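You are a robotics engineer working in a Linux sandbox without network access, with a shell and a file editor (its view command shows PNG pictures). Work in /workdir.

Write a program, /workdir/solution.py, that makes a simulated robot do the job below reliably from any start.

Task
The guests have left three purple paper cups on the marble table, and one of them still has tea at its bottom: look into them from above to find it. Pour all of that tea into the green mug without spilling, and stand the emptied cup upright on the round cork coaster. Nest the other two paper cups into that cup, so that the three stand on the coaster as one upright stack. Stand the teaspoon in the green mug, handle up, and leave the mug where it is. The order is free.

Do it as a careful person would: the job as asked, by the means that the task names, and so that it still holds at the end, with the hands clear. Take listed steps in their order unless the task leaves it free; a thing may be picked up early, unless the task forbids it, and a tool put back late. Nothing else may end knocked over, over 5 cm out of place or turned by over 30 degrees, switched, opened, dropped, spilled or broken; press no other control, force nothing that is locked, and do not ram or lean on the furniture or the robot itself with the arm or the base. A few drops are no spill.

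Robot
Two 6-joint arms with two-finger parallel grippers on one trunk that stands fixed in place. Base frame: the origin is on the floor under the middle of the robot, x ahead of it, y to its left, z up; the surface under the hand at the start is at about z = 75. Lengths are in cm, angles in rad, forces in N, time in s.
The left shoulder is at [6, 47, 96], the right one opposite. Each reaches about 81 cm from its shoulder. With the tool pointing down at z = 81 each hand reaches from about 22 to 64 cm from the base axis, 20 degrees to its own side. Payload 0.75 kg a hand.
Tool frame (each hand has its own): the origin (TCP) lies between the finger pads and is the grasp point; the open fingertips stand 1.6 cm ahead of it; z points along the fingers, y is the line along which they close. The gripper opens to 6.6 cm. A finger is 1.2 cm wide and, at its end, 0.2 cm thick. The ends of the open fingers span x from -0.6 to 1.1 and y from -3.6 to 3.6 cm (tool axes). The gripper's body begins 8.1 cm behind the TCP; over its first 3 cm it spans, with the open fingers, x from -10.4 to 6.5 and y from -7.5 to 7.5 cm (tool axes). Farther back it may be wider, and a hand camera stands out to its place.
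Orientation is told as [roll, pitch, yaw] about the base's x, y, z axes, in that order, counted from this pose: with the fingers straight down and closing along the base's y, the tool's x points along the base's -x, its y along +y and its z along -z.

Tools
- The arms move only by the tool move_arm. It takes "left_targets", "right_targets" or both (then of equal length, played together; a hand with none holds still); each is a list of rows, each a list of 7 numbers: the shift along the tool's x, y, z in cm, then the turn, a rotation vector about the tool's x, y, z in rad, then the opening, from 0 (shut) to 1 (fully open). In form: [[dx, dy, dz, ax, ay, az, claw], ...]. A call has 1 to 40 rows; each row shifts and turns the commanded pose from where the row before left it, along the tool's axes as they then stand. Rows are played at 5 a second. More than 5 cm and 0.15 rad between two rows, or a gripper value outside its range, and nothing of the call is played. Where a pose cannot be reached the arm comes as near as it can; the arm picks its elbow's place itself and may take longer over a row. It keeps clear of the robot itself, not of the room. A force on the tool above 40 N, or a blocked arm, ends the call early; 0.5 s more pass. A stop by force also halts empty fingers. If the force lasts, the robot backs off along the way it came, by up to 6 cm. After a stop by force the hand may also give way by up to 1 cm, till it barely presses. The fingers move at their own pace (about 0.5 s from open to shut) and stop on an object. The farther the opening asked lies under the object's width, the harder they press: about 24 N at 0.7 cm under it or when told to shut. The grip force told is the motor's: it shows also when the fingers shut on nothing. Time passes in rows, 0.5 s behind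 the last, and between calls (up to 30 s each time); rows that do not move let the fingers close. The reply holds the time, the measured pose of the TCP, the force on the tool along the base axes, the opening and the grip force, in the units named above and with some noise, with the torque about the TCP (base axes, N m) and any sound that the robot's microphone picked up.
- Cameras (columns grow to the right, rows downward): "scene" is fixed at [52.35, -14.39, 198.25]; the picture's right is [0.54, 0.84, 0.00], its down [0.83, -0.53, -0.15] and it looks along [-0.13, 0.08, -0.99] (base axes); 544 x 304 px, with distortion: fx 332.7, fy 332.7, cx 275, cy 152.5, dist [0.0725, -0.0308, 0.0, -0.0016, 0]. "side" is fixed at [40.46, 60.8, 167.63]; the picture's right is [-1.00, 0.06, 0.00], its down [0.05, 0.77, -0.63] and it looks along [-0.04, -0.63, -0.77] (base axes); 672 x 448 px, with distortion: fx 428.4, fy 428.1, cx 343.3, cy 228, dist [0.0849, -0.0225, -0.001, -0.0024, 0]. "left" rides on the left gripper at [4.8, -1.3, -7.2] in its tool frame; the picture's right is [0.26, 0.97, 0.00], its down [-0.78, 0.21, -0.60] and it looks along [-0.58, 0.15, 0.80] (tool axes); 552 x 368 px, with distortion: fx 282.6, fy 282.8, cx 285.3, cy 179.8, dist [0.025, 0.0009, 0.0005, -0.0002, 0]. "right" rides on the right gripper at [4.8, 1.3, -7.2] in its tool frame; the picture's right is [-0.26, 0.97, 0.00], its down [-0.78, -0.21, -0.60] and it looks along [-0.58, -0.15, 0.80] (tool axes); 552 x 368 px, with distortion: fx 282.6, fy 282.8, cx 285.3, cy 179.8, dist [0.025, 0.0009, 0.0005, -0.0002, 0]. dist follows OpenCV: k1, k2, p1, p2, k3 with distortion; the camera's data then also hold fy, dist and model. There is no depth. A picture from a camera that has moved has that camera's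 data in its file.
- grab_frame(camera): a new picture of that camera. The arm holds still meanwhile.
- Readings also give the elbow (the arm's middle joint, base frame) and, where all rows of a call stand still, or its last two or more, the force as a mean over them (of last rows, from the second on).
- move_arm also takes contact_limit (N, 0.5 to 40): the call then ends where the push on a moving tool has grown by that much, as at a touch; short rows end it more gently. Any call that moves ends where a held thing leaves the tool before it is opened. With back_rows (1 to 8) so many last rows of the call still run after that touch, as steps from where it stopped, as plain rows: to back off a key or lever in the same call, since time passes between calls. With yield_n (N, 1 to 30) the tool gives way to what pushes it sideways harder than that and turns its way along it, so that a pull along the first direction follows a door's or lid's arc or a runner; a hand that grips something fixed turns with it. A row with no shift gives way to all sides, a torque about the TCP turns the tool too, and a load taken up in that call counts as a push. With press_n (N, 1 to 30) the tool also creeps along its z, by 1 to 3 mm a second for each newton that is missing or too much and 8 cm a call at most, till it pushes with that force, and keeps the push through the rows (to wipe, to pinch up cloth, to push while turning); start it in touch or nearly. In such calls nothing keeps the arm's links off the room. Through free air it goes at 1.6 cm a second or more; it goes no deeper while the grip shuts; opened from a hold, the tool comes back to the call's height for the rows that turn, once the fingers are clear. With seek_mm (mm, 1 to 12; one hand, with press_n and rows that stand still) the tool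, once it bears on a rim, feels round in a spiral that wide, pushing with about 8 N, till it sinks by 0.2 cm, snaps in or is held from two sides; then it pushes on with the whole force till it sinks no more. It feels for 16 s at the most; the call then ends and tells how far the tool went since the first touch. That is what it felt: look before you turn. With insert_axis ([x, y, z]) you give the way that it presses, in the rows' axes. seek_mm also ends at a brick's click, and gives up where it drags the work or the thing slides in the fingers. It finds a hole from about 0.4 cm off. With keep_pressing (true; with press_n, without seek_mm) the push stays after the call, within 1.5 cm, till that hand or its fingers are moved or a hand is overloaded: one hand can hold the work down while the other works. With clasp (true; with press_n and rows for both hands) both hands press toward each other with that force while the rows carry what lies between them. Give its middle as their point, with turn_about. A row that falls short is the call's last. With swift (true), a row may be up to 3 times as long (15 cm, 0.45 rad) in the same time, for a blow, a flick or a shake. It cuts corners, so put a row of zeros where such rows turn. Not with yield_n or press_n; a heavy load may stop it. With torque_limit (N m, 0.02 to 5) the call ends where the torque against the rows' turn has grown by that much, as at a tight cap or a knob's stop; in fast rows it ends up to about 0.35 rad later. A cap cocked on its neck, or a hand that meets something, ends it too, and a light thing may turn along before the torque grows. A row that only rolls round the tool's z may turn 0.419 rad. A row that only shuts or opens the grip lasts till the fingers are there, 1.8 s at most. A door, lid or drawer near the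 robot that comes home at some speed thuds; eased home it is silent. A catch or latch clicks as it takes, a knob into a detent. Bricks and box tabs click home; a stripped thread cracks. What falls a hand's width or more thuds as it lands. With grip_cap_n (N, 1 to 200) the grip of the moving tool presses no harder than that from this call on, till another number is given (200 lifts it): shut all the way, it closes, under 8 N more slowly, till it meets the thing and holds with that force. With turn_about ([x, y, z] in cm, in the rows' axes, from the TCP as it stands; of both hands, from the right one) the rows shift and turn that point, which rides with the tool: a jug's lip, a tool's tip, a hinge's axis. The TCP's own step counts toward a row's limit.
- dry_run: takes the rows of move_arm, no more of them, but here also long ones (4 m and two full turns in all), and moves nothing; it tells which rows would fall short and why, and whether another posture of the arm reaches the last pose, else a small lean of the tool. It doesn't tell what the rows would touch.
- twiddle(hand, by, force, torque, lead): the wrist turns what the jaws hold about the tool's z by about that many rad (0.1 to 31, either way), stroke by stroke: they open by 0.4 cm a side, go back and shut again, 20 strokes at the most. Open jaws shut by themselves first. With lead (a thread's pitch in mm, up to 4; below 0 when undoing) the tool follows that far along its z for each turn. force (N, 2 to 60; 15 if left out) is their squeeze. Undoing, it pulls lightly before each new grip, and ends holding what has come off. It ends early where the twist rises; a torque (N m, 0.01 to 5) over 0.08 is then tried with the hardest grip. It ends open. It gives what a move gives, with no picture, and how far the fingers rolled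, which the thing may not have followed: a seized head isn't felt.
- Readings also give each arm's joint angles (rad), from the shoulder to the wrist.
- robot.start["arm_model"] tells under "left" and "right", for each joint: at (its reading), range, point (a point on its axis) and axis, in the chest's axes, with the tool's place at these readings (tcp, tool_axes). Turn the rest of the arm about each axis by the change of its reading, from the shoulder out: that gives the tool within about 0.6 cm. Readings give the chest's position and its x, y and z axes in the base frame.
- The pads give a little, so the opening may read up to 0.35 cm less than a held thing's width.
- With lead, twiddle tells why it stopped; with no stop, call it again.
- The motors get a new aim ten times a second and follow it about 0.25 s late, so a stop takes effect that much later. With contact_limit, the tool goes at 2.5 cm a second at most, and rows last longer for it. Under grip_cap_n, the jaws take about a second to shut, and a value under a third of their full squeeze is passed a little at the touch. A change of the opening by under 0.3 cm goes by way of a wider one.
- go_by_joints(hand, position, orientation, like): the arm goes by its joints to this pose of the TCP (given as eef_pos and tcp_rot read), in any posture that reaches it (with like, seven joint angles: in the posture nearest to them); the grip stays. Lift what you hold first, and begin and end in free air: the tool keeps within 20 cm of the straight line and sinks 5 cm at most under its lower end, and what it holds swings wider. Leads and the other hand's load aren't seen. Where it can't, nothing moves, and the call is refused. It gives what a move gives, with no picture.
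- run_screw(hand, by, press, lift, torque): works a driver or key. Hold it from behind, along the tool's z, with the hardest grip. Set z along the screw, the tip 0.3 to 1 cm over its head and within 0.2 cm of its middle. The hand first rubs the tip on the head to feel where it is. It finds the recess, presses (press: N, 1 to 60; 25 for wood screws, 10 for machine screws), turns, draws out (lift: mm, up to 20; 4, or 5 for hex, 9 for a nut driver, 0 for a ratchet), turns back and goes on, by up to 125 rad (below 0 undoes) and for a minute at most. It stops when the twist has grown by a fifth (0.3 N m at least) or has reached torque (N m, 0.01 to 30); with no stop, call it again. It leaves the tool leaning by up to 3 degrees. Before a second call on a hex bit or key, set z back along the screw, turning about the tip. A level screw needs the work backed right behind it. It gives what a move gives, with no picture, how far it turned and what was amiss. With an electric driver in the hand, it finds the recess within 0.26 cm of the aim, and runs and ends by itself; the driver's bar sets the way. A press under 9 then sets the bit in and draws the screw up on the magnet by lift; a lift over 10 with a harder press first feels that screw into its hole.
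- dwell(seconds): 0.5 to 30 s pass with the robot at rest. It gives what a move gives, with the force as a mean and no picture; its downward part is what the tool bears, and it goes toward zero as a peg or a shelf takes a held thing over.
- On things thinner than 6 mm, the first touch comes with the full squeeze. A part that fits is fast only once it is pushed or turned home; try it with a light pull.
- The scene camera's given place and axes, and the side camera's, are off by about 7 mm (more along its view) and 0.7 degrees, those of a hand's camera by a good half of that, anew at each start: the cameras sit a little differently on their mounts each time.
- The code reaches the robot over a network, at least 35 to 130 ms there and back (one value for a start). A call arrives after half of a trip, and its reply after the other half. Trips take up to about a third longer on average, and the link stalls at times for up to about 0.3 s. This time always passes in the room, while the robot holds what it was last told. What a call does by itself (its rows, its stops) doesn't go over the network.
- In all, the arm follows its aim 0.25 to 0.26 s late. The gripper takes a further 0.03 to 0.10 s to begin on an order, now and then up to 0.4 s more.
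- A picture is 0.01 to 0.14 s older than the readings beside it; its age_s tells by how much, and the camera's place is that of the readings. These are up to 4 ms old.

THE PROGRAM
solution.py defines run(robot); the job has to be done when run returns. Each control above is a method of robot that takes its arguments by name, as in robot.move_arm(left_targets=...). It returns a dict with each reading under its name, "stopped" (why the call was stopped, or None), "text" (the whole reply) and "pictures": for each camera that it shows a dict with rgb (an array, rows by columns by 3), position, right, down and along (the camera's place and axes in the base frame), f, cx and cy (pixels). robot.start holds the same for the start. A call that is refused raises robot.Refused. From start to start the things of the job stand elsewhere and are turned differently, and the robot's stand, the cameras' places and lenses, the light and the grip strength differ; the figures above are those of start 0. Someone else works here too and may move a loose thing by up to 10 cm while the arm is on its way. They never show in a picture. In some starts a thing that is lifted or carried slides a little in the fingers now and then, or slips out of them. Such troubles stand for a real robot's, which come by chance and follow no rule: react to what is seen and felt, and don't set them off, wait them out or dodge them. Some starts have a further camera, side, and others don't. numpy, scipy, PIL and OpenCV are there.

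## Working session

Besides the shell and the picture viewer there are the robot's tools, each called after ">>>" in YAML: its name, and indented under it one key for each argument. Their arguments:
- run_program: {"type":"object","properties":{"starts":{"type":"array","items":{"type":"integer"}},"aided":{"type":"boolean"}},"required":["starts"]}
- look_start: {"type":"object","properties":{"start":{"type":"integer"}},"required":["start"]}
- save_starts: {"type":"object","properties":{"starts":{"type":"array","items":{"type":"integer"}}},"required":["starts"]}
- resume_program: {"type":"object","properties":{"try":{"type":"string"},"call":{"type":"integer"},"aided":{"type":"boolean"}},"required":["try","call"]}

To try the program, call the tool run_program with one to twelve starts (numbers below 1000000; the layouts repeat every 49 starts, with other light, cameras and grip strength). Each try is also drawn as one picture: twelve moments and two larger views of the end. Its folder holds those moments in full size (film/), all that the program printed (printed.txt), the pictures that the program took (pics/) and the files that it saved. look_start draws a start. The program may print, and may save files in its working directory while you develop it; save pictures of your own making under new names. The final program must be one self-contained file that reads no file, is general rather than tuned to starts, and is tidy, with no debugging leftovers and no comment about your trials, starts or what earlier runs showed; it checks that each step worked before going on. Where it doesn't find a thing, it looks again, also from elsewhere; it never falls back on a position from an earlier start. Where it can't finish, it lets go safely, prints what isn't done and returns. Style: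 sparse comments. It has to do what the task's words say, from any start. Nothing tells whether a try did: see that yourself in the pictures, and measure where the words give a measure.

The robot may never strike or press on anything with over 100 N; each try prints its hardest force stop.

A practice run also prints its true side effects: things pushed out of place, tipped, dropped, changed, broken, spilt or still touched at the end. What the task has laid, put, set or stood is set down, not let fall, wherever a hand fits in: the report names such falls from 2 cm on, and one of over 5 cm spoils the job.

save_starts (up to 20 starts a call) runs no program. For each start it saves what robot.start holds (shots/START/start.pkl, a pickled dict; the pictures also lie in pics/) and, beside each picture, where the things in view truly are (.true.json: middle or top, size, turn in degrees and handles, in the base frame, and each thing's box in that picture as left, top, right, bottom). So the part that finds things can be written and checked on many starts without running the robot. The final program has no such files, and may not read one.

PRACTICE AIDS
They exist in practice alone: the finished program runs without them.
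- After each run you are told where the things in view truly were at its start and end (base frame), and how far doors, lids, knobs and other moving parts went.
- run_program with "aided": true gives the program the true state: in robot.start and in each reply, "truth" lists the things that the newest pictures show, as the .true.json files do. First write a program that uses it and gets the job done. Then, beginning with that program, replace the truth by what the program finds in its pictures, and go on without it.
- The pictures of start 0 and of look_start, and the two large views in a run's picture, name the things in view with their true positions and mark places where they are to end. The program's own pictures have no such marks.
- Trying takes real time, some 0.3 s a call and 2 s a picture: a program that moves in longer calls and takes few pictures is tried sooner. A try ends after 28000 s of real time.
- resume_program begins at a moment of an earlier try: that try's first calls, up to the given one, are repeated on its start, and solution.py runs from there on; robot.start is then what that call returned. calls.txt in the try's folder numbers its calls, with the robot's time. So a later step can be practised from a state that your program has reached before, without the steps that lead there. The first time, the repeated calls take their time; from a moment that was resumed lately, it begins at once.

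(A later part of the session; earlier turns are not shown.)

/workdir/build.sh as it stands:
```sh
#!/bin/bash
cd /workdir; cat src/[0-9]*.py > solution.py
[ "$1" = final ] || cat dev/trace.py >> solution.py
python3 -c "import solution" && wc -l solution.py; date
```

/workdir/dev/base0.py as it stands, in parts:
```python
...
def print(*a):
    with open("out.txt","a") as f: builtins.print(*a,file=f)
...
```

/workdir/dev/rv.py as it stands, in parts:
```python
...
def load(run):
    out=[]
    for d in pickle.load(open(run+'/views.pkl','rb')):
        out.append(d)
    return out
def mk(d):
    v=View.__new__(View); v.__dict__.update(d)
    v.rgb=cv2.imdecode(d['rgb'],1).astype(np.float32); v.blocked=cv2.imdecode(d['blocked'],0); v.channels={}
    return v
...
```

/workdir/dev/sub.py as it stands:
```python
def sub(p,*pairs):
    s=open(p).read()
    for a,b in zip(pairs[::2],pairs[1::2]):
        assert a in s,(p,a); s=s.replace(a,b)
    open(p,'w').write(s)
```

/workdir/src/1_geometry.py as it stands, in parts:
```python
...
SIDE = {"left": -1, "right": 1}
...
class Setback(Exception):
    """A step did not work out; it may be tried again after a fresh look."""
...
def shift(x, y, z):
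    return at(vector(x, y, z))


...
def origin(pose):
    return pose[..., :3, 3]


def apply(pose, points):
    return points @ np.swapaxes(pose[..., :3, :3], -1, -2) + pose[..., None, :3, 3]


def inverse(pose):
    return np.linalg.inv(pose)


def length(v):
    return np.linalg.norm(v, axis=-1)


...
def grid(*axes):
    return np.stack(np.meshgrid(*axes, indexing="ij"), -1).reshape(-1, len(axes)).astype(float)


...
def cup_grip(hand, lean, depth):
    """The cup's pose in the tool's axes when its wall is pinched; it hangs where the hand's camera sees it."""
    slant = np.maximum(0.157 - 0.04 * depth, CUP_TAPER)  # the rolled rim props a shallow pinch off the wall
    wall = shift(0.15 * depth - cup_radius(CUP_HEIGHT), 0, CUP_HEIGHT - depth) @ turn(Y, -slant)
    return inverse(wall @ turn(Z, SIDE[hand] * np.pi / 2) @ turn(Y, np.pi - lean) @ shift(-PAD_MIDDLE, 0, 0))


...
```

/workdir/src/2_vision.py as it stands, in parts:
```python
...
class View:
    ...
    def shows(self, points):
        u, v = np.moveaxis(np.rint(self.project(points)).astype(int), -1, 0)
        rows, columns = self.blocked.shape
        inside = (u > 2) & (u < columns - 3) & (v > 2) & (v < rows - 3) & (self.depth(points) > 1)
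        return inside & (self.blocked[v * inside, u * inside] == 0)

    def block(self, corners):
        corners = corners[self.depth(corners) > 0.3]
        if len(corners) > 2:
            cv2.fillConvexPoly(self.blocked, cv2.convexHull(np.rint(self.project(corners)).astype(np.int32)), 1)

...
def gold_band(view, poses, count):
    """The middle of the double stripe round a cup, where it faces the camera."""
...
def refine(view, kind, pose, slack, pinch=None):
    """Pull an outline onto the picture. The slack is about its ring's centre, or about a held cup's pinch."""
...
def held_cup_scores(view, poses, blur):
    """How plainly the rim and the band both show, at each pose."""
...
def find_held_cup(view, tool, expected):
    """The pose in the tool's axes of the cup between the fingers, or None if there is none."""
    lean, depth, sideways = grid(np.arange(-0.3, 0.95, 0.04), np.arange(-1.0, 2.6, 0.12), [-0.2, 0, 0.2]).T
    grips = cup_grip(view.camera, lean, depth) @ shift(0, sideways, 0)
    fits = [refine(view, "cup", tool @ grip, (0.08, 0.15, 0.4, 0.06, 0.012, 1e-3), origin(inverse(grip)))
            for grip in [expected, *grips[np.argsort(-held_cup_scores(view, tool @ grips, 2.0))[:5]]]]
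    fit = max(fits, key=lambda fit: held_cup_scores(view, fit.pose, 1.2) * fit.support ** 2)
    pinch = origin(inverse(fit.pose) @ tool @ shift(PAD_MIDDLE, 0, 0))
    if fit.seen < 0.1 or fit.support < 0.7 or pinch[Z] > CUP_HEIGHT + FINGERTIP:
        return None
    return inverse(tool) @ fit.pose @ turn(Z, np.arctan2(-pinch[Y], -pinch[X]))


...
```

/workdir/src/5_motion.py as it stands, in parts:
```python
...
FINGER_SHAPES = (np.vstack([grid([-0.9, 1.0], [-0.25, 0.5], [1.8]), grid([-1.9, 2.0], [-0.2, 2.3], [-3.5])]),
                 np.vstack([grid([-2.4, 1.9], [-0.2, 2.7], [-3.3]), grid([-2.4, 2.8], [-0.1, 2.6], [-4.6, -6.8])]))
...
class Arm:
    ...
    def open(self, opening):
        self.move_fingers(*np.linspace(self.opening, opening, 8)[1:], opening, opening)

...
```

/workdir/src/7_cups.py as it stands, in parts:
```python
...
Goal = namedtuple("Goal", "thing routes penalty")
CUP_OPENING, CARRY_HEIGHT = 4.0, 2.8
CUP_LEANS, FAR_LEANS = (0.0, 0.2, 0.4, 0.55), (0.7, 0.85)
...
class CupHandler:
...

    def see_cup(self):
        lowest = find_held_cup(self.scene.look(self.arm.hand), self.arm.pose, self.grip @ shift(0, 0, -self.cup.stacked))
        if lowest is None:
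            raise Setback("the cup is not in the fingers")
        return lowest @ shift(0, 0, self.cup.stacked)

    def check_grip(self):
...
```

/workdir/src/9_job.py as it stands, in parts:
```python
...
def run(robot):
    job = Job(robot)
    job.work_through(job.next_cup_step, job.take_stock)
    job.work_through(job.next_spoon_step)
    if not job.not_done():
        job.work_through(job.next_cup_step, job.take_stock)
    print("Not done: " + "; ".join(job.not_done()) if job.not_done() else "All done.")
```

>>> run_program:
  starts: [2010,2013,2016,2018,2021,2023,2028,2032,2035,2038,2041,2047]

```text
start 2010: the program ran to its end; ended at 376 s after 195 calls; force stops 0; side effects: none; picture: runs/055_start2010/film.png
truly, at the start (base frame, cm): used paper cup middle [38.3, 18.8, 82.7], turned -175.0 degrees; mug middle [43.9, -2.6, 79.7], turned -53.0 degrees; coaster top [33.2, 43.0, 75.6], turned 83.0 degrees; used paper cup middle [61.3, 26.9, 82.7], turned 66.0 degrees; used paper cup middle [46.4, 35.6, 82.7], turned 70.0 degrees; cup far top [61.3, 26.9, 75.9], turned 66.0 degrees; teaspoon middle [39.9, -43.9, 75.7], turned 145.0 degrees; mug green top [42.8, -1.2, 75.7], turned -53.0 degrees; coaster middle [33.2, 43.0, 75.3], turned 83.0 degrees
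truly, at the end (base frame, cm): used paper cup middle [33.4, 43.0, 83.3], turned -84.0 degrees; mug middle [43.9, -2.6, 79.7], turned -53.0 degrees; coaster top [33.2, 43.0, 75.6], turned 83.0 degrees; used paper cup middle [33.4, 43.0, 85.1], turned 85.0 degrees; cup near top [33.4, 43.0, 76.5], turned -84.0 degrees; used paper cup middle [33.4, 43.0, 86.9], turned 113.0 degrees; cup right top [33.4, 43.0, 78.3], turned 85.0 degrees; teaspoon middle [45.4, -1.1, 82.3], turned -177.0 degrees; mug green top [42.8, -1.2, 75.7], turned -53.0 degrees; coaster middle [33.2, 43.0, 75.3], turned 83.0 degrees
All done.

start 2013: the program ran to its end; ended at 380 s after 192 calls; force stops 0; side effects: none; picture: runs/055_start2013/film.png
truly, at the start (base frame, cm): used paper cup middle [37.0, 17.7, 82.7], turned 59.0 degrees; mug middle [36.6, -3.2, 79.7], turned -58.0 degrees; coaster top [32.2, 33.4, 75.6], turned -30.0 degrees; used paper cup middle [58.3, 25.0, 82.7], turned 144.0 degrees; used paper cup middle [38.7, 48.6, 82.7], turned -48.0 degrees; cup far top [58.3, 25.0, 75.9], turned 144.0 degrees; teaspoon middle [40.3, -32.6, 75.7], turned 121.0 degrees; mug green top [35.6, -1.7, 75.7], turned -58.0 degrees; coaster middle [32.2, 33.4, 75.3], turned -30.0 degrees
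truly, at the end (base frame, cm): used paper cup middle [32.0, 33.2, 83.3], turned 76.0 degrees; mug middle [36.6, -3.2, 79.7], turned -58.0 degrees; coaster top [32.2, 33.4, 75.6], turned -30.0 degrees; used paper cup middle [32.0, 33.2, 85.1], turned -61.0 degrees; cup near top [32.0, 33.2, 76.5], turned 76.0 degrees; used paper cup middle [32.0, 33.2, 86.5], turned 155.0 degrees; cup right top [32.0, 33.2, 78.3], turned -61.0 degrees; teaspoon middle [37.5, -1.1, 82.0], turned -168.0 degrees; mug green top [35.6, -1.7, 75.7], turned -58.0 degrees; coaster middle [32.2, 33.4, 75.3], turned -30.0 degrees
All done.

start 2016: the program ran to its end; ended at 408 s after 221 calls; force stops 0; side effects: none; picture: runs/055_start2016/film.png
truly, at the start (base frame, cm): used paper cup middle [40.9, -5.0, 82.7], turned 65.0 degrees; mug middle [29.2, -25.9, 79.7], turned -139.0 degrees; coaster top [30.4, 15.8, 75.6], turned 31.0 degrees; used paper cup middle [54.0, 11.2, 82.7], turned 115.0 degrees; cup near top [40.9, -5.0, 75.9], turned 65.0 degrees; used paper cup middle [49.4, 30.0, 82.7], turned 5.0 degrees; cup far top [54.0, 11.2, 75.9], turned 115.0 degrees; teaspoon middle [35.3, -54.6, 75.7], turned -48.0 degrees; mug green top [30.6, -24.7, 75.7], turned -139.0 degrees; coaster middle [30.4, 15.8, 75.3], turned 31.0 degrees
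truly, at the end (base frame, cm): used paper cup middle [30.2, 15.9, 83.3], turned 80.0 degrees; mug middle [29.2, -25.9, 79.7], turned -139.0 degrees; coaster top [30.4, 15.8, 75.6], turned 31.0 degrees; used paper cup middle [30.2, 15.9, 84.7], turned -28.0 degrees; cup near top [30.2, 15.9, 76.5], turned 80.0 degrees; used paper cup middle [30.2, 15.9, 86.3], turned 102.0 degrees; cup right top [30.2, 15.9, 77.8], turned -28.0 degrees; teaspoon middle [29.6, -22.9, 82.0], turned -59.0 degrees; mug green top [30.6, -24.7, 75.7], turned -139.0 degrees
All done.

start 2018: the program ran to its end; ended at 432 s after 245 calls; force stops 0; side effects: none; picture: runs/055_start2018/film.png
truly, at the start (base frame, cm): used paper cup middle [46.4, 11.2, 82.7], turned 134.0 degrees; mug middle [47.8, -15.7, 79.7], turned -33.0 degrees; coaster top [41.5, 26.9, 75.6], turned 53.0 degrees; used paper cup middle [66.4, 23.6, 82.7], turned -57.0 degrees; used paper cup middle [51.0, 48.1, 82.7], turned 167.0 degrees; cup far top [66.4, 23.6, 75.9], turned -57.0 degrees; teaspoon middle [40.8, -33.5, 75.7], turned -85.0 degrees; mug green top [46.3, -14.7, 75.7], turned -33.0 degrees; coaster middle [41.5, 26.9, 75.3], turned 53.0 degrees
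truly, at the end (base frame, cm): used paper cup middle [41.8, 26.8, 83.3], turned 158.0 degrees; mug middle [47.8, -15.7, 79.7], turned -33.0 degrees; coaster top [41.5, 26.9, 75.6], turned 53.0 degrees; used paper cup middle [41.8, 26.8, 85.1], turned 132.0 degrees; cup near top [41.8, 26.8, 76.5], turned 158.0 degrees; used paper cup middle [41.8, 26.8, 86.5], turned -65.0 degrees; cup right top [41.8, 26.8, 78.3], turned 132.0 degrees; teaspoon middle [45.8, -12.8, 82.0], turned -76.0 degrees; mug green top [46.3, -14.7, 75.7], turned -33.0 degrees
All done.

start 2021: the program ran to its end; ended at 409 s after 263 calls; force stops 0; side effects: cup near was dropped, not set down; picture: runs/055_start2021/film.png
truly, at the start (base frame, cm): used paper cup middle [42.0, 22.8, 82.7], turned -87.0 degrees; mug middle [50.1, 8.8, 79.7], turned 61.0 degrees; coaster top [43.1, 43.3, 75.6], turned -128.0 degrees; used paper cup middle [63.5, 38.8, 82.7], turned 28.0 degrees; used paper cup middle [48.0, 61.0, 82.7], turned -30.0 degrees; cup far top [63.5, 38.8, 75.9], turned 28.0 degrees; teaspoon middle [47.5, -43.8, 75.7], turned -4.0 degrees; mug green top [49.2, 7.2, 75.7], turned 61.0 degrees; coaster middle [43.1, 43.3, 75.3], turned -128.0 degrees
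truly, at the end (base frame, cm): used paper cup middle [32.7, 19.9, 82.7], turned -78.0 degrees; mug middle [50.1, 8.8, 79.7], turned 61.0 degrees; coaster top [43.1, 43.3, 75.6], turned -128.0 degrees; used paper cup middle [63.5, 38.8, 82.7], turned 28.0 degrees; cup near top [32.7, 19.9, 75.9], turned -78.0 degrees; used paper cup middle [48.0, 61.0, 82.7], turned -30.0 degrees; cup far top [63.5, 38.8, 75.9], turned 28.0 degrees; teaspoon middle [47.5, -43.8, 75.7], turned -4.0 degrees; mug green top [49.2, 7.2, 75.7], turned 61.0 degrees; coaster middle [43.1, 43.3, 75.3], turned -128.0 degrees
Setback: the cup is not in the fingers
Setback: the cup is not in the fingers
Setback: the cup is not in the fingers
Setback: the cup is not in the fingers
Setback: the cup is not in the fingers
Setback: the cup is not in the fingers
Setback: the cup is not in the fingers
Setback: the cup is not in the fingers
Setback: the cup is not in the fingers
Not done: pouring the tea into the mug; standing the emptied cup on the coaster; nesting the other two cups; standing the teaspoon in the mug

start 2023: the program ran to its end; ended at 418 s after 218 calls; force stops 0; side effects: none; picture: runs/055_start2023/film.png
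truly, at the start (base frame, cm): used paper cup middle [31.0, 4.4, 82.7], turned 121.0 degrees; mug middle [26.8, -14.1, 79.7], turned 23.0 degrees; coaster top [25.7, 22.8, 75.6], turned -2.0 degrees; used paper cup middle [54.4, 22.3, 82.7], turned -74.0 degrees; used paper cup middle [41.2, 29.9, 82.7], turned -1.0 degrees; teaspoon middle [30.9, -49.1, 75.7], turned -86.0 degrees; mug green top [25.2, -14.8, 75.7], turned 23.0 degrees; coaster middle [25.7, 22.8, 75.3], turned -2.0 degrees
truly, at the end (base frame, cm): used paper cup middle [25.6, 22.7, 83.3], turned 150.0 degrees; mug middle [26.8, -14.1, 79.7], turned 23.0 degrees; coaster top [25.7, 22.8, 75.6], turned -2.0 degrees; used paper cup middle [25.6, 22.7, 85.0], turned -16.0 degrees; cup near top [25.6, 22.7, 76.5], turned 150.0 degrees; used paper cup middle [25.6, 22.7, 86.3], turned -106.0 degrees; cup right top [25.6, 22.7, 78.1], turned -16.0 degrees; teaspoon middle [24.2, -12.5, 82.3], turned -61.0 degrees; mug green top [25.2, -14.8, 75.7], turned 23.0 degrees
All done.

start 2028: the program ran to its end; ended at 515 s after 297 calls; force stops 0; side effects: none; picture: runs/055_start2028/film.png
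truly, at the start (base frame, cm): used paper cup middle [50.2, 3.1, 82.7], turned -148.0 degrees; mug middle [42.2, -18.1, 79.7], turned 101.0 degrees; coaster top [39.1, 32.5, 75.6], turned -144.0 degrees; used paper cup middle [59.9, 26.3, 82.7], turned -161.0 degrees; used paper cup middle [55.6, 42.2, 82.7], turned -18.0 degrees; cup far top [59.9, 26.3, 75.9], turned -161.0 degrees; teaspoon middle [51.2, -52.7, 75.7], turned -177.0 degrees; mug green top [42.5, -19.8, 75.7], turned 101.0 degrees; coaster middle [39.1, 32.5, 75.3], turned -144.0 degrees
truly, at the end (base frame, cm): used paper cup middle [38.9, 32.2, 83.3], turned -104.0 degrees; mug middle [42.2, -18.1, 79.7], turned 101.0 degrees; coaster top [39.1, 32.5, 75.6], turned -144.0 degrees; used paper cup middle [38.9, 32.2, 84.6], turned -32.0 degrees; cup near top [38.9, 32.2, 76.5], turned -104.0 degrees; used paper cup middle [38.9, 32.2, 86.2], turned -161.0 degrees; cup right top [38.9, 32.2, 77.8], turned -32.0 degrees; teaspoon middle [41.1, -17.6, 82.3], turned -53.0 degrees; mug green top [42.5, -19.8, 75.7], turned 101.0 degrees; coaster middle [39.1, 32.5, 75.3], turned -144.0 degrees
All done.

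start 2032: the program ran to its end; ended at 414 s after 218 calls; force stops 0; side effects: none; picture: runs/055_start2032/film.png
truly, at the start (base frame, cm): used paper cup middle [34.6, 20.4, 82.7], turned -44.0 degrees; mug middle [34.6, 5.3, 79.7], turned 43.0 degrees; coaster top [32.6, 39.3, 75.6], turned -84.0 degrees; used paper cup middle [48.9, 35.6, 82.7], turned -103.0 degrees; cup near top [34.6, 20.4, 75.9], turned -44.0 degrees; used paper cup middle [38.7, 56.2, 82.7], turned 43.0 degrees; cup far top [48.9, 35.6, 75.9], turned -103.0 degrees; teaspoon middle [47.8, -34.4, 75.7], turned -87.0 degrees; mug green top [33.3, 4.1, 75.7], turned 43.0 degrees
truly, at the end (base frame, cm): used paper cup middle [32.6, 39.6, 83.3], turned 11.0 degrees; mug middle [34.6, 5.3, 79.7], turned 43.0 degrees; coaster top [32.6, 39.3, 75.6], turned -84.0 degrees; used paper cup middle [32.6, 39.6, 85.2], turned -106.0 degrees; cup near top [32.6, 39.6, 76.5], turned 11.0 degrees; used paper cup middle [32.6, 39.6, 86.9], turned 25.0 degrees; cup far top [32.6, 39.6, 78.3], turned -106.0 degrees; teaspoon middle [32.1, 6.3, 82.3], turned -63.0 degrees; mug green top [33.3, 4.1, 75.7], turned 43.0 degrees; coaster middle [32.6, 39.3, 75.3], turned -84.0 degrees
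All done.

start 2035: the program ran to its end; ended at 383 s after 200 calls; force stops 0; side effects: none; picture: runs/055_start2035/film.png
truly, at the start (base frame, cm): used paper cup middle [33.0, 24.7, 82.7], turned 58.0 degrees; mug middle [43.3, 6.9, 79.7], turned -84.0 degrees; coaster top [31.4, 39.5, 75.6], turned -70.0 degrees; used paper cup middle [51.6, 35.0, 82.7], turned -168.0 degrees; used paper cup middle [36.8, 54.9, 82.7], turned -13.0 degrees; teaspoon middle [42.2, -36.1, 75.7], turned 167.0 degrees; mug green top [43.1, 8.7, 75.7], turned -84.0 degrees; coaster middle [31.4, 39.5, 75.3], turned -70.0 degrees
truly, at the end (base frame, cm): used paper cup middle [31.4, 39.7, 83.3], turned 88.0 degrees; mug middle [43.3, 6.9, 79.7], turned -84.0 degrees; coaster top [31.4, 39.5, 75.6], turned -70.0 degrees; used paper cup middle [31.4, 39.7, 85.1], turned -26.0 degrees; cup near top [31.4, 39.7, 76.5], turned 88.0 degrees; used paper cup middle [31.4, 39.7, 86.4], turned -170.0 degrees; cup right top [31.4, 39.7, 78.2], turned -26.0 degrees; teaspoon middle [43.4, 10.9, 82.1], turned -93.0 degrees; mug green top [43.1, 8.7, 75.7], turned -84.0 degrees; coaster middle [31.4, 39.5, 75.3], turned -70.0 degrees
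All done.

start 2038: the program ran to its end; ended at 356 s after 202 calls; force stops 0; side effects: none; picture: runs/055_start2038/film.png
truly, at the start (base frame, cm): used paper cup middle [37.6, 8.0, 82.7], turned 52.0 degrees; mug middle [32.4, -8.3, 79.7], turned 65.0 degrees; coaster top [37.0, 22.2, 75.6], turned -102.0 degrees; used paper cup middle [58.6, 22.4, 82.7], turned 123.0 degrees; used paper cup middle [42.6, 41.7, 82.7], turned -49.0 degrees; cup far top [58.6, 22.4, 75.9], turned 123.0 degrees; teaspoon middle [49.6, -43.3, 75.7], turned 90.0 degrees; mug green top [31.7, -9.9, 75.7], turned 65.0 degrees; coaster middle [37.0, 22.2, 75.3], turned -102.0 degrees
truly, at the end (base frame, cm): used paper cup middle [36.4, 22.1, 83.3], turned 83.0 degrees; mug middle [32.4, -8.3, 79.7], turned 65.0 degrees; coaster top [37.0, 22.2, 75.6], turned -102.0 degrees; used paper cup middle [36.4, 22.1, 84.7], turned -96.0 degrees; cup near top [36.4, 22.1, 76.5], turned 83.0 degrees; used paper cup middle [36.4, 22.1, 86.4], turned 107.0 degrees; cup right top [36.4, 22.1, 77.8], turned -96.0 degrees; teaspoon middle [30.5, -7.6, 82.3], turned -62.0 degrees; mug green top [31.7, -9.9, 75.7], turned 65.0 degrees
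All done.

start 2041: the program ran to its end; ended at 487 s after 276 calls; force stops 0; side effects: none; picture: runs/055_start2041/film.png
truly, at the start (base frame, cm): used paper cup middle [31.8, 1.8, 82.7], turned -76.0 degrees; mug middle [41.8, -19.9, 79.7], turned 42.0 degrees; coaster top [42.2, 18.6, 75.6], turned 177.0 degrees; used paper cup middle [56.1, 9.4, 82.7], turned 42.0 degrees; used paper cup middle [34.4, 31.5, 82.7], turned 12.0 degrees; cup far top [56.1, 9.4, 75.9], turned 42.0 degrees; teaspoon middle [27.7, -50.8, 75.7], turned -12.0 degrees; mug green top [40.5, -21.1, 75.7], turned 42.0 degrees; coaster middle [42.2, 18.6, 75.3], turned 177.0 degrees
truly, at the end (base frame, cm): used paper cup middle [41.5, 18.1, 83.3], turned -41.0 degrees; mug middle [41.8, -19.9, 79.7], turned 42.0 degrees; coaster top [42.2, 18.6, 75.6], turned 177.0 degrees; used paper cup middle [41.5, 18.1, 85.1], turned -12.0 degrees; cup near top [41.5, 18.1, 76.5], turned -41.0 degrees; used paper cup middle [41.5, 18.1, 86.5], turned 43.0 degrees; cup right top [41.5, 18.1, 78.3], turned -12.0 degrees; teaspoon middle [39.5, -19.2, 82.1], turned -56.0 degrees; mug green top [40.5, -21.1, 75.7], turned 42.0 degrees
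All done.

start 2047: the program ran to its end; ended at 376 s after 198 calls; force stops 0; side effects: none; picture: runs/055_start2047/film.png
truly, at the start (base frame, cm): used paper cup middle [32.0, 19.4, 82.7], turned -90.0 degrees; mug middle [32.8, 6.8, 79.7], turned -107.0 degrees; coaster top [29.0, 30.4, 75.6], turned -90.0 degrees; used paper cup middle [59.1, 28.0, 82.7], turned -60.0 degrees; cup near top [32.0, 19.4, 75.9], turned -90.0 degrees; used paper cup middle [43.5, 42.4, 82.7], turned -135.0 degrees; cup far top [59.1, 28.0, 75.9], turned -60.0 degrees; teaspoon middle [33.6, -49.7, 75.7], turned 92.0 degrees; mug green top [33.3, 8.5, 75.7], turned -107.0 degrees; coaster middle [29.0, 30.4, 75.3], turned -90.0 degrees
truly, at the end (base frame, cm): used paper cup middle [28.7, 30.8, 83.3], turned -55.0 degrees; mug middle [32.8, 6.8, 79.7], turned -107.0 degrees; coaster top [29.1, 30.5, 75.6], turned -90.0 degrees; used paper cup middle [28.7, 30.8, 84.7], turned -163.0 degrees; cup near top [28.7, 30.8, 76.5], turned -55.0 degrees; used paper cup middle [28.7, 30.8, 86.0], turned -55.0 degrees; cup right top [28.7, 30.8, 77.8], turned -163.0 degrees; teaspoon middle [35.0, 9.6, 82.0], turned -152.0 degrees; mug green top [33.3, 8.5, 75.7], turned -107.0 degrees; coaster middle [29.1, 30.5, 75.3], turned -90.0 degrees
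All done.
```

```bash
cd /workdir; cat dev/pv.py; sed -n 30,75p runs/055_start2021/calls.txt | cut -c1-150; ls runs/055_start2021 runs/055_start2021/pics | head -90 | tr '\n' ' '
```

```text
import sys,glob,cv2,numpy as np
run,out=sys.argv[1:3]; ims=[]
for n in sys.argv[3:]:
    f=glob.glob(f'{run}/pics/{int(n):03d}_*.png')[0]; im=cv2.imread(f)
    im=cv2.resize(im,(460,int(460*im.shape[0]/im.shape[1])),interpolation=cv2.INTER_AREA); im=cv2.copyMakeBorder(im,0,310-im.shape[0],0,0,0)
    cv2.putText(im,f.split('/')[-1],(3,14),0,0.5,(0,255,255),1); ims.append(im)
while len(ims)%3: ims.append(ims[0]*0)
cv2.imwrite(out,np.vstack([np.hstack(ims[i:i+3]) for i in range(0,len(ims),3)]))
30 64.3 s move_arm
31 64.4 s grab_frame
32 67.9 s move_arm
33 71.8 s move_arm
34 71.9 s grab_frame
35 75.6 s move_arm
36 77.5 s move_arm
37 80.7 s move_arm
38 81.9 s move_arm
39 82.0 s grab_frame
40 84.4 s move_arm
41 85.6 s move_arm
42 86.8 s move_arm
43 88.0 s move_arm
44 88.0 s grab_frame
45 88.2 s grab_frame
46 88.3 s grab_frame
47 90.5 s move_arm
48 92.5 s move_arm
49 92.6 s grab_frame
50 94.2 s move_arm
51 94.2 s grab_frame
52 96.2 s move_arm
53 96.3 s grab_frame
54 98.4 s move_arm
55 98.5 s grab_frame
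56 101.5 s move_arm
57 104.3 s move_arm
58 107.5 s move_arm
59 109.0 s move_arm
60 109.0 s grab_frame
61 109.2 s grab_frame
62 109.7 s grab_frame
63 111.9 s move_arm
64 115.3 s move_arm
65 115.4 s grab_frame
66 117.8 s move_arm
67 119.0 s move_arm
68 120.2 s move_arm
69 121.4 s move_arm
70 122.6 s move_arm
71 122.7 s grab_frame
72 124.9 s move_arm
73 126.9 s move_arm
74 127.0 s grab_frame
75 128.4 s move_arm
runs/055_start2021: calls.txt film film.png pics printed.txt solution.py  runs/055_start2021/pics: 000_left.json 000_left.png 000_right.json 000_right.png 000_scene.json 000_scene.png 000_side.json 000_side.png 004_scene.json 004_scene.png 005_side.json 005_side.png 007_left.json 007_left.png 010_left.json 010_left.png 012_left.json 012_left.png 015_left.json 015_left.png 017_left.json 017_left.png 021_right.json 021_right.png 024_right.json 024_right.png 026_right.json 026_right.png 029_right.json 029_right.png 031_right.json 031_right.png 035_left.json 035_left.png 039_left.json 039_left.png 043_left.json 043_left.png 050_left.json 050_left.png 056_left.json 056_left.png 057_scene.json 057_scene.png 058_side.json 058_side.png 061_left.json 061_left.png 064_left.json 064_left.png 066_left.json 066_left.png 068_left.json 068_left.png 075_scene.json 075_scene.png 076_scene.json 076_scene.png 077_side.json 077_side.png 081_left.json 081_left.png 088_left.json 088_left.png 091_left.json 091_left.png 094_left.json 094_left.png 096_left.json 096_left.png 098_left.json 098_left.png 105_scene.json 105_scene.png 106_scene.json 106_scene.png 107_side.json 107_side.png 111_left.json 111_left.png 115_left.json 
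```

```bash
cd /workdir && python3 dev/pv.py runs/055_start2021 v/x2021.png 50 56 61 64 68 77 88 91 98
```

```text
(no output)
```

View /workdir/v/x2021.png

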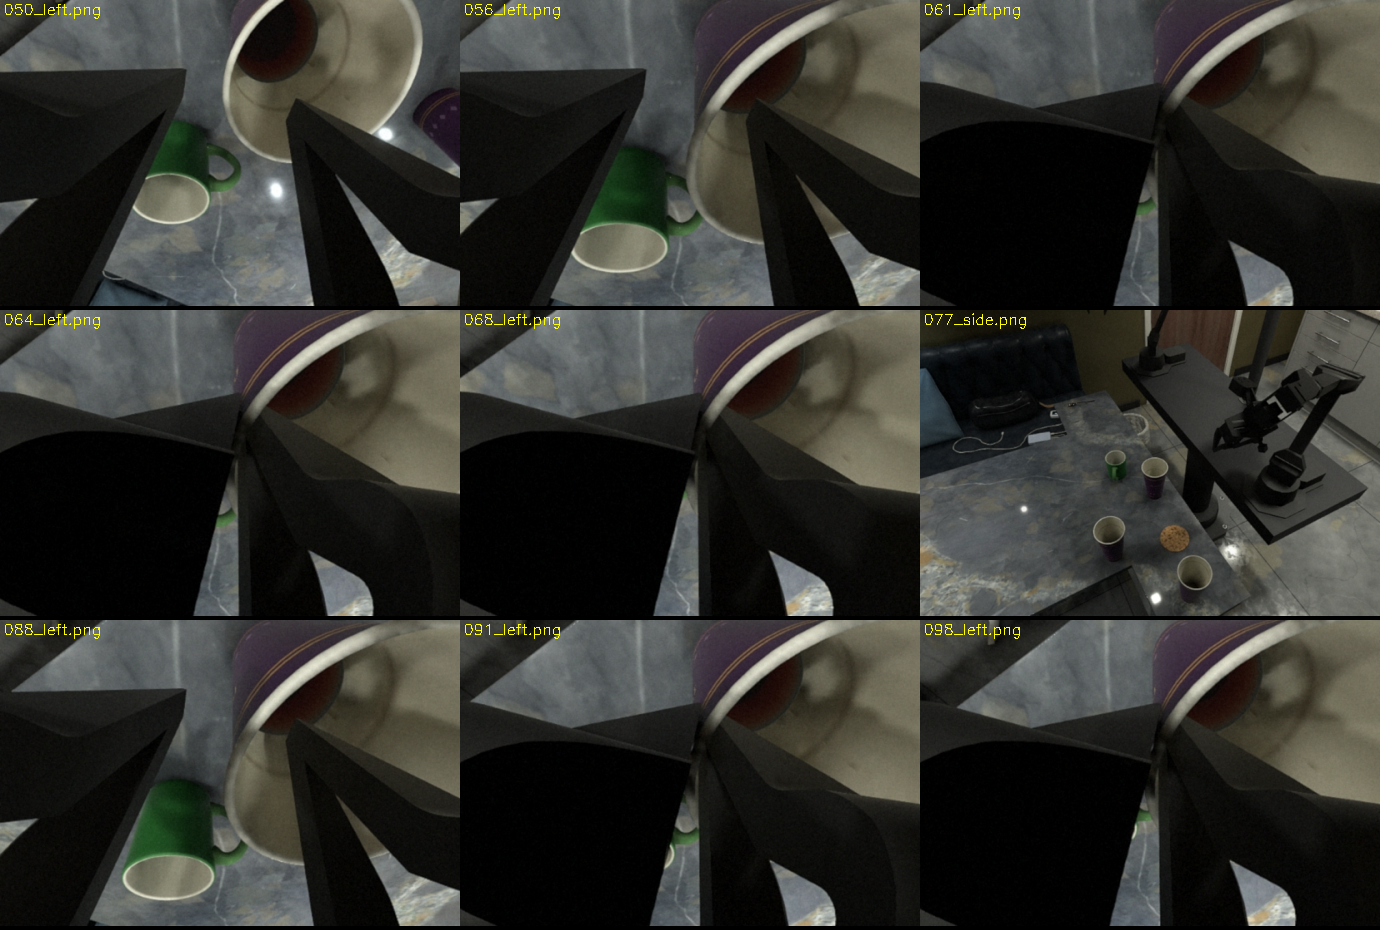

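```bash
cd /workdir && cat runs/055_start2021/pics/061_left.json; echo; python3 - <<'EOF'
import json,glob,numpy as np
F=[]
for f in glob.glob('runs/*/pics/000_left.json')+glob.glob('runs/*/pics/000_right.json')+glob.glob('shots/*/pics/*left.json'):
    j=json.load(open(f)); F.append((j.get('f',j.get('fx')),j['cx'],j['cy']))
F=np.unique(np.array(F,float),axis=0); print(len(F),np.percentile(F,[0,5,25,50,75,95,100],axis=0))
EOF
cat > dev/t_h6.py <<'EOF'
import sys,json; sys.path.insert(0,'dev')
from rv import *
def view(run,n,cam):
    j=json.load(open(f'{run}/pics/{n:03d}_{cam}.json')); j['rgb']=cv2.imread(f'{run}/pics/{n:03d}_{cam}.png')[...,::-1]
    return j
print(view('runs/055_start2021',61,'left').keys())
EOF
python3 dev/t_h6.py
```

```text
{"position": [34.65, 22.26, 98.93], "right": [0.5264, 0.8494, 0.0367], "down": [0.6744, -0.4434, 0.5904], "along": [0.5179, -0.286, -0.8062], "f": 282.6, "cx": 285.3, "cy": 179.8, "fy": 282.8, "dist": [0.025, 0.0009, 0.0005, -0.0002, 0], "model": "radial", "age_s": 0.055}
1 [[282.6 285.3 179.8]
 [282.6 285.3 179.8]
 [282.6 285.3 179.8]
 [282.6 285.3 179.8]
 [282.6 285.3 179.8]
 [282.6 285.3 179.8]
 [282.6 285.3 179.8]]
dict_keys(['position', 'right', 'down', 'along', 'f', 'cx', 'cy', 'fy', 'dist', 'model', 'age_s', 'rgb'])
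```

```bash
cd /workdir && ./build.sh
```

```text
1871 solution.py
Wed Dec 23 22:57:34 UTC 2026
```

>>> run_program:
  starts: [2021]
  aided: true

```text
start 2021: the program ran to its end; ended at 491 s after 292 calls; force stops 0; side effects: none; picture: runs/056_start2021/film.png
truly, at the start (base frame, cm): used paper cup middle [42.0, 22.8, 82.7], turned -87.0 degrees; mug middle [50.1, 8.8, 79.7], turned 61.0 degrees; coaster top [43.1, 43.3, 75.6], turned -128.0 degrees; used paper cup middle [63.5, 38.8, 82.7], turned 28.0 degrees; used paper cup middle [48.0, 61.0, 82.7], turned -30.0 degrees; cup far top [63.5, 38.8, 75.9], turned 28.0 degrees; teaspoon middle [47.5, -43.8, 75.7], turned -4.0 degrees; mug green top [49.2, 7.2, 75.7], turned 61.0 degrees; coaster middle [43.1, 43.3, 75.3], turned -128.0 degrees
truly, at the end (base frame, cm): used paper cup middle [43.1, 43.7, 83.3], turned -63.0 degrees; mug middle [50.1, 8.8, 79.7], turned 61.0 degrees; coaster top [43.1, 43.3, 75.6], turned -128.0 degrees; used paper cup middle [43.1, 43.7, 84.7], turned -63.0 degrees; cup near top [43.1, 43.7, 76.5], turned -63.0 degrees; used paper cup middle [43.1, 43.7, 86.0], turned 27.0 degrees; cup right top [43.1, 43.7, 77.8], turned -63.0 degrees; teaspoon middle [49.6, 8.9, 81.9], turned -105.0 degrees; mug green top [49.2, 7.2, 75.7], turned 61.0 degrees; coaster middle [43.1, 43.3, 75.3], turned -128.0 degrees
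Setback: the cup is not in the fingers
Setback: the cup is not in the fingers
Setback: the cup is not in the fingers
All done.
```

```bash
cd /workdir && grep -n "cal \|in hand\|SETBACK\|plan\|> re" runs/056_start2021/out.txt | cut -c1-190 | head -50; cat > dev/t_h6.py <<'EOF'
import sys,json,glob; sys.path.insert(0,'dev')
from rv import *
from multiprocessing import Pool
def best(view,tool,expected):
    lean, depth, sideways = grid(np.arange(-0.3, 0.95, 0.04), np.arange(-1.0, 2.6, 0.12), [-0.2, 0, 0.2]).T
    grips = cup_grip(view.camera, lean, depth) @ shift(0, sideways, 0)
    fits = [refine(view, "cup", tool @ grip, (0.08, 0.15, 0.4, 0.06, 0.012, 1e-3), origin(inverse(grip)))
            for grip in [expected, *grips[np.argsort(-held_cup_scores(view, tool @ grips, 2.0))[:5]]]]
    return max(fits, key=lambda fit: held_cup_scores(view, fit.pose, 1.2) * fit.support ** 2),fits
def one(run):
    out=[]
    try: V=load(run)
    except Exception: return out
    for d in V:
        if d['why'][-1]=='see_cup' and d.get('grip') is not None:
            v=mk(d); tool=d['arms'][d['camera']][0]; f,fits=best(v,tool,d['grip'])
            out.append((run[5:],d['n'],round(float(f.seen),3),round(float(f.support),2),round(float(held_cup_scores(v,f.pose,1.2)),2),int(v.shows(gold_band(v,f.pose,16).points).sum()),d['arms'][d['camera']][1]))
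    return out
if __name__=='__main__':
    R=[x for r in Pool(2).map(one,[r for a in sys.argv[1:] for r in sorted(glob.glob(a))]) for x in r]
    print(len(R)); 
    for k in (2,3,4): print(*sorted(R,key=lambda r:r[k])[:12],sep='\n'); print(np.percentile([r[k] for r in R],[1,5,25,50]))
EOF
OMP_NUM_THREADS=1 python3 dev/t_h6.py 'runs/05[46]*' 'runs/044*'
```

```text
7: 13    24    cal left [1.3 0.4 0.2 -3.9 -1.1 5.1 -0.1 -0.2 -0.0 -0.1] [0.5 0.3 0.3 0.2 0.3 0.4 0.3 0.4 0.2 0.3] [-0.07 0.44 0.78] [0.13 0.12 0.15] 15
10: 24    49    cal right [-0.2 0.2 0.1 0.6 -0.8 -0.5 -0.1 0.0 0.1 -0.0] [0.1 0.3 0.4 0.1 0.1 0.3 0.3 0.4 0.2 0.2] [0.57 0.13 0.38] [0.09 0.11 0.16] 19
20: 34    76     plan ('left', 'lean -0.00')
26: 45    92     SETBACK see_cup the cup is not in the fingers
28: 45    92    > recover
30: 47    93     SETBACK see_cup the cup is not in the fingers
32: 49    96     SETBACK see_cup the cup is not in the fingers
34: 51    98     SETBACK see_cup the cup is not in the fingers
35: 51    98     > release 
41: 57   109     plan ('left', 'lean -0.00')
49: 72   128     SETBACK see_cup the cup is not in the fingers
51: 72   128    > recover
53: 74   130     SETBACK see_cup the cup is not in the fingers
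55: 76   132     SETBACK see_cup the cup is not in the fingers
57: 78   134     SETBACK see_cup the cup is not in the fingers
58: 78   134     > release 
65: 84   145     plan ('left', 'lean -0.00')
73: 97   163     SETBACK see_cup the cup is not in the fingers
75: 97   163    > recover
77: 99   164     SETBACK see_cup the cup is not in the fingers
79:101   166     SETBACK see_cup the cup is not in the fingers
81:103   169     SETBACK see_cup the cup is not in the fingers
82:103   169     > release 
89:109   180     plan ('left', 'lean -0.00')
95:121   198     in hand: pinch [-4.46 -0.25 15.87] turned [6.7 6.0 1.8] tilt 9.0 true 12 err [-0.14 1.31 0.50] open 0.38 33.2
101:124   203     in hand: pinch [-4.49 -0.25 15.49] turned [-10.1 -4.5 -1.6] tilt 51.5 true 47 err [0.25 -0.03 0.63] open 0.32 33.3
108:132   210    in hand: pinch [-4.47 -0.25 15.45] turned [-0.5 -0.0 0.0] tilt 50.3 true 46 err [0.31 -0.20 0.74] open 0.32 33.1
110:134   213    in hand: pinch [-4.41 -0.25 15.34] turned [-1.1 0.2 -0.5] tilt 58.3 true 53 err [0.43 -0.18 0.81] open 0.33 33.0
117:139   217    in hand: pinch [-4.48 -0.25 15.56] turned [1.4 -1.1 1.2] tilt 64.2 true 61 err [0.39 0.01 0.49] open 0.33 33.4
119:141   222    in hand: pinch [-4.45 -0.25 15.61] turned [1.2 -1.1 -0.7] tilt 71.1 true 68 err [0.42 0.11 0.44] open 0.33 32.9
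121:143   227    in hand: pinch [-4.43 -0.25 15.44] turned [-1.1 0.5 0.1] tilt 80.6 true 76 err [0.51 0.12 0.64] open 0.32 33.0
123:146   232    in hand: pinch [-4.45 -0.25 15.51] turned [-0.1 0.6 0.0] tilt 88.9 true 85 err [0.57 0.22 0.51] open 0.27 33.1
125:148   236    in hand: pinch [-4.43 -0.25 15.54] turned [0.0 0.5 0.3] tilt 101.5 true 97 err [0.58 0.28 0.39] open 0.27 32.7
136:155   254     in hand: pinch [-4.48 -0.25 15.60] turned [1.2 0.3 -0.2] tilt 1.7 true 4 err [0.67 -0.24 0.19] open 0.27 33.2
142:161   257     in hand: pinch [-4.48 -0.25 15.61] turned [1.0 0.2 0.2] tilt 1.2 true 4 err [0.63 -0.23 0.18] open 0.27 32.9
144:162   259     > release 
154:173   290     plan ('left', 'lean -0.00')
160:184   308     in hand: pinch [-4.40 -0.25 15.30] turned [1.0 1.9 -1.0] tilt 2.3 true 2 err [0.28 0.13 -0.18] open 0.13 32.6
165:187   314     in hand: pinch [-4.46 -0.25 15.35] turned [0.0 0.9 -0.5] tilt 0.7 true 2 err [0.28 0.30 -0.08] open 0.13 33.0
170:193   317    in hand: pinch [-4.43 -0.25 15.37] turned [-0.0 0.6 0.5] tilt 0.3 true 2 err [0.16 0.32 -0.15] open 0.13 33.6
178:201   328    > release 
186:206   346     plan ('left', 'lean -0.00')
193:218   362     in hand: pinch [-4.41 -0.25 14.94] turned [0.3 0.1 -0.1] tilt 0.4 true 1 err [0.32 -0.02 -0.03] open 0.09 32.7
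197:221   367     in hand: pinch [-4.36 -0.25 14.80] turned [0.2 -0.0 0.0] tilt 1.1 true 1 err [0.44 0.22 0.27] open 0.07 33.1
201:227   371    in hand: pinch [-4.38 -0.25 14.89] turned [0.2 0.0 0.1] tilt 0.4 true 1 err [0.51 0.16 0.12] open 0.07 33.2
208:240   389    > release 
226:252   411     spoon plan ('right', 'lean 0.10')
245:281   455     > release
404
('054_start134', 49, 0.083, 1.0, 0.54, 13, 0.47)
('056_start2021', 97, 0.083, 1.0, 0.55, 13, 0.11)
('056_start2021', 101, 0.083, 1.0, 0.55, 13, 0.11)
('056_start2021', 103, 0.083, 1.0, 0.52, 13, 0.11)
('054_start134', 45, 0.094, 1.0, 0.8, 13, 0.47)
('054_start134', 47, 0.094, 1.0, 0.79, 13, 0.47)
('056_start2021', 45, 0.094, 1.0, 0.65, 14, 0.13)
('056_start2021', 47, 0.094, 1.0, 0.64, 14, 0.13)
('056_start2021', 49, 0.094, 1.0, 0.62, 14, 0.13)
('056_start2021', 51, 0.094, 1.0, 0.58, 13, 0.13)
('056_start2021', 72, 0.094, 1.0, 0.65, 14, 0.13)
('056_start2021', 74, 0.094, 1.0, 0.65, 14, 0.13)
[0.094 0.115 0.177 0.24 ]
('044_start155', 125, 0.51, 0.77, 0.24, 16, 0.14)
('044_start155', 130, 0.5, 0.77, 0.23, 16, 0.14)
('056_start2021', 121, 0.188, 0.83, 0.57, 11, 0.38)
('044_start166', 49, 0.198, 0.84, 1.03, 16, 0.36)
('044_start166', 63, 0.198, 0.84, 0.91, 16, 0.36)
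('044_start166', 56, 0.188, 0.86, 1.02, 16, 0.36)
('044_start166', 58, 0.188, 0.86, 1.01, 16, 0.36)
('044_start166', 65, 0.177, 0.88, 1.29, 15, 0.36)
('044_start166', 67, 0.177, 0.88, 1.27, 15, 0.32)
('044_start166', 69, 0.167, 0.88, 1.05, 15, 0.3)
('044_start166', 71, 0.177, 0.88, 1.12, 15, 0.3)
('044_start166', 84, 0.177, 0.88, 0.75, 15, 0.3)
[0.8406 0.9215 1.     1.    ]
('044_start155', 130, 0.5, 0.77, 0.23, 16, 0.14)
('044_start155', 125, 0.51, 0.77, 0.24, 16, 0.14)
('044_start166', 170, 0.406, 0.99, 0.27, 15, 0.11)
('054_start32', 172, 0.312, 0.98, 0.31, 16, 0.12)
('054_start56', 143, 0.26, 0.96, 0.32, 15, 0.13)
('054_start56', 148, 0.26, 0.98, 0.32, 15, 0.13)
('044_start166', 175, 0.406, 1.0, 0.32, 15, 0.11)
('044_start147', 95, 0.344, 1.0, 0.33, 15, 0.11)
('044_start147', 99, 0.344, 1.0, 0.33, 15, 0.11)
('054_start32', 177, 0.312, 0.95, 0.34, 16, 0.12)
('044_start154', 97, 0.302, 1.0, 0.34, 14, 0.14)
('054_start32', 203, 0.344, 0.98, 0.36, 16, 0.12)
[0.32 0.4  0.64 0.81]
```

```bash
cd /workdir && grep -h "spoon grip\|RES spoon.*not in" runs/05*/out.txt | awk '$5<0.3 || /RES/' | head -5; python3 - <<'EOF'
import pickle,glob,collections
for f in sorted(glob.glob('/workdir/runs/0[0-5]*/out.txt')):
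    L=[l for l in open(f) if "SETBACK" in l and ("not in the fingers" in l or 'slid' in l or 'left the' in l)]
    if L:
        try: G=pickle.load(open(f.replace('out.txt','log.pkl'),'rb'))
        except Exception: continue
        print(f[14:-8],[(n,l.split()[3],min(G[n][2].get('left_opening',9),G[n][2].get('right_opening',9),G[n-1][2].get('left_opening',9))) for n,l in ((int(l.split()[0]),l) for l in L)][:6])
EOF
grep -h '!!' runs/0[1-5]*/out.txt | sed 's/^ *[0-9]* *[0-9]* *//' | cut -c1-110 | sed 's/[0-9.]\+/N/g' | sort | uniq -c | sort -rn | head -12
cat > dev/t_h7.py <<'EOF'
import sys,json,glob; sys.path.insert(0,'dev')
from t_h6 import *
def one(run):
    out=[]
    for d in load(run):
        if d['camera'] in SIDE and (d['arms'][d['camera']][2] is None or len(d['arms'][d['camera']][2])<30):
            v=mk(d); tool=d['arms'][d['camera']][0]
            if any(k=='cup' and length(f+[0,0,15]-origin(tool))<7 for k,f,b in d['things']): continue
            for shape, side in product(FINGER_SHAPES, (1, -1)): v.block(apply(tool, shape * [1, side, 1]))
            f,fits=best(v,tool,cup_grip(d['camera'],0,1.3))
            out.append((run[5:],d['n'],round(float(f.seen),3),round(float(f.support),2),round(float(held_cup_scores(v,f.pose,1.2)),2),d['why'][-2:]))
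    return out
if __name__=='__main__':
    R=[x for r in Pool(2).map(one,[r for a in sys.argv[1:] for r in sorted(glob.glob(a))]) for x in r]
    print(len(R)); print(*sorted(R,key=lambda r:-r[3])[:10],sep='\n')
EOF
OMP_NUM_THREADS=1 python3 dev/t_h7.py 'runs/05[46]*' 'runs/044*'
```

```text
105   172  RES spoon (-0.45, 0) the teaspoon's handle is not in the fingers
006_start6 [(148, 'nest_one', 0.13)]
009_start4 [(183, 'bring', 0.0), (183, 'check_grip', 0.0)]
010_start13 [(222, 'check_grip', 0.0), (222, 'check_grip', 0.0)]
010_start17 [(185, 'check_grip', 0.0), (185, 'check_grip', 0.0), (223, 'bring', 0.0), (223, 'check_grip', 0.0)]
052_start32 [(207, 'check_grip', 0.16), (207, 'check_grip', 0.16), (247, 'check_grip', 0.16), (247, 'check_grip', 0.16), (290, 'check_grip', 0.0), (290, 'check_grip', 0.0)]
053_start79 [(105, 'check_grip', 0.0), (105, 'check_grip', 0.0)]
054_start134 [(45, 'see_cup', 0.47), (47, 'see_cup', 0.47), (49, 'see_cup', 0.47)]
056_start2021 [(45, 'see_cup', 0.13), (47, 'see_cup', 0.13), (49, 'see_cup', 0.13), (51, 'see_cup', 0.13), (72, 'see_cup', 0.13), (74, 'see_cup', 0.13)]
      8 !! move_arm stopped in row N (right hand): the force on the tool passed its limit at N N (the readings are fr
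      2 !! move_arm stopped in row N (right hand): the held thing left the tool; the commanded pose is now the measure
      2 !! move_arm None ['heard: thud']
566
('054_start85', 152, 0.177, 0.68, 0.07, ['inspect', 'look_at'])
('044_start152', 233, 0.094, 0.66, 0.12, ['find_lost', 'look_at'])
('054_start85', 225, 0.083, 0.65, 0.02, ['refresh', 'track'])
('044_start166', 236, 0.094, 0.64, 0.09, ['inspect', 'look_at'])
('054_start134', 169, 0.156, 0.63, 0.09, ['inspect', 'look_at'])
('044_start152', 201, 0.052, 0.62, 0.05, ['confirm', 'track'])
('044_start154', 178, 0.177, 0.61, 0.1, ['inspect', 'look_at'])
('054_start32', 201, 0.083, 0.6, 0.1, ['refresh', 'track'])
('044_start165', 111, 0.104, 0.6, 0.01, ['inspect', 'look_at'])
('044_start156', 24, 0.167, 0.59, 0.11, ['calibrate', 'look_at'])
```

```bash
cd /workdir && python3 - <<'EOF'
import sys; sys.path.insert(0,'dev')
from sub import sub
sub('src/2_vision.py','if fit.seen < 0.1 or fit.support < 0.7 or','if fit.support < 0.7 or')
sub('src/7_cups.py',
'''    def see_cup(self):
''','''    def see_cup(self):
        """The cup's pose in the fingers; as it was, if they feel the cup though the picture does not show it."""
''',
'''        if lowest is None:
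            raise Setback("the cup is not in the fingers")
        return lowest @ shift(0, 0, self.cup.stacked)
''','''        if lowest is None and self.arm.opening < PINCHED_PAPER:
            raise Setback("the cup is not in the fingers")
        return self.grip if lowest is None else lowest @ shift(0, 0, self.cup.stacked)
''',
'CUP_OPENING, CARRY_HEIGHT = 4.0, 2.8','CUP_OPENING, PINCHED_PAPER, CARRY_HEIGHT = 4.0, 0.03, 2.8')
EOF
./build.sh final; python3 dev/fake.py 0; python3 -c "
for s in [2021]+[3038+k for k in (2,5,8,11,15,17,21,24,27,30,33)]: print(s,s%49,end='; ')"
```

```text
1766 solution.py
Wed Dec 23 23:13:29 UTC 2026
0 All done. mu:r0 co:l0 cu:l0 cu:l4 sp:r4 sim 324 calls 104 cpu 7 [39.8 -1.3] [ 40. -20.]
2021 12; 3040 2; 3043 5; 3046 8; 3049 11; 3053 15; 3055 17; 3059 21; 3062 24; 3065 27; 3068 30; 3071 33; 
```

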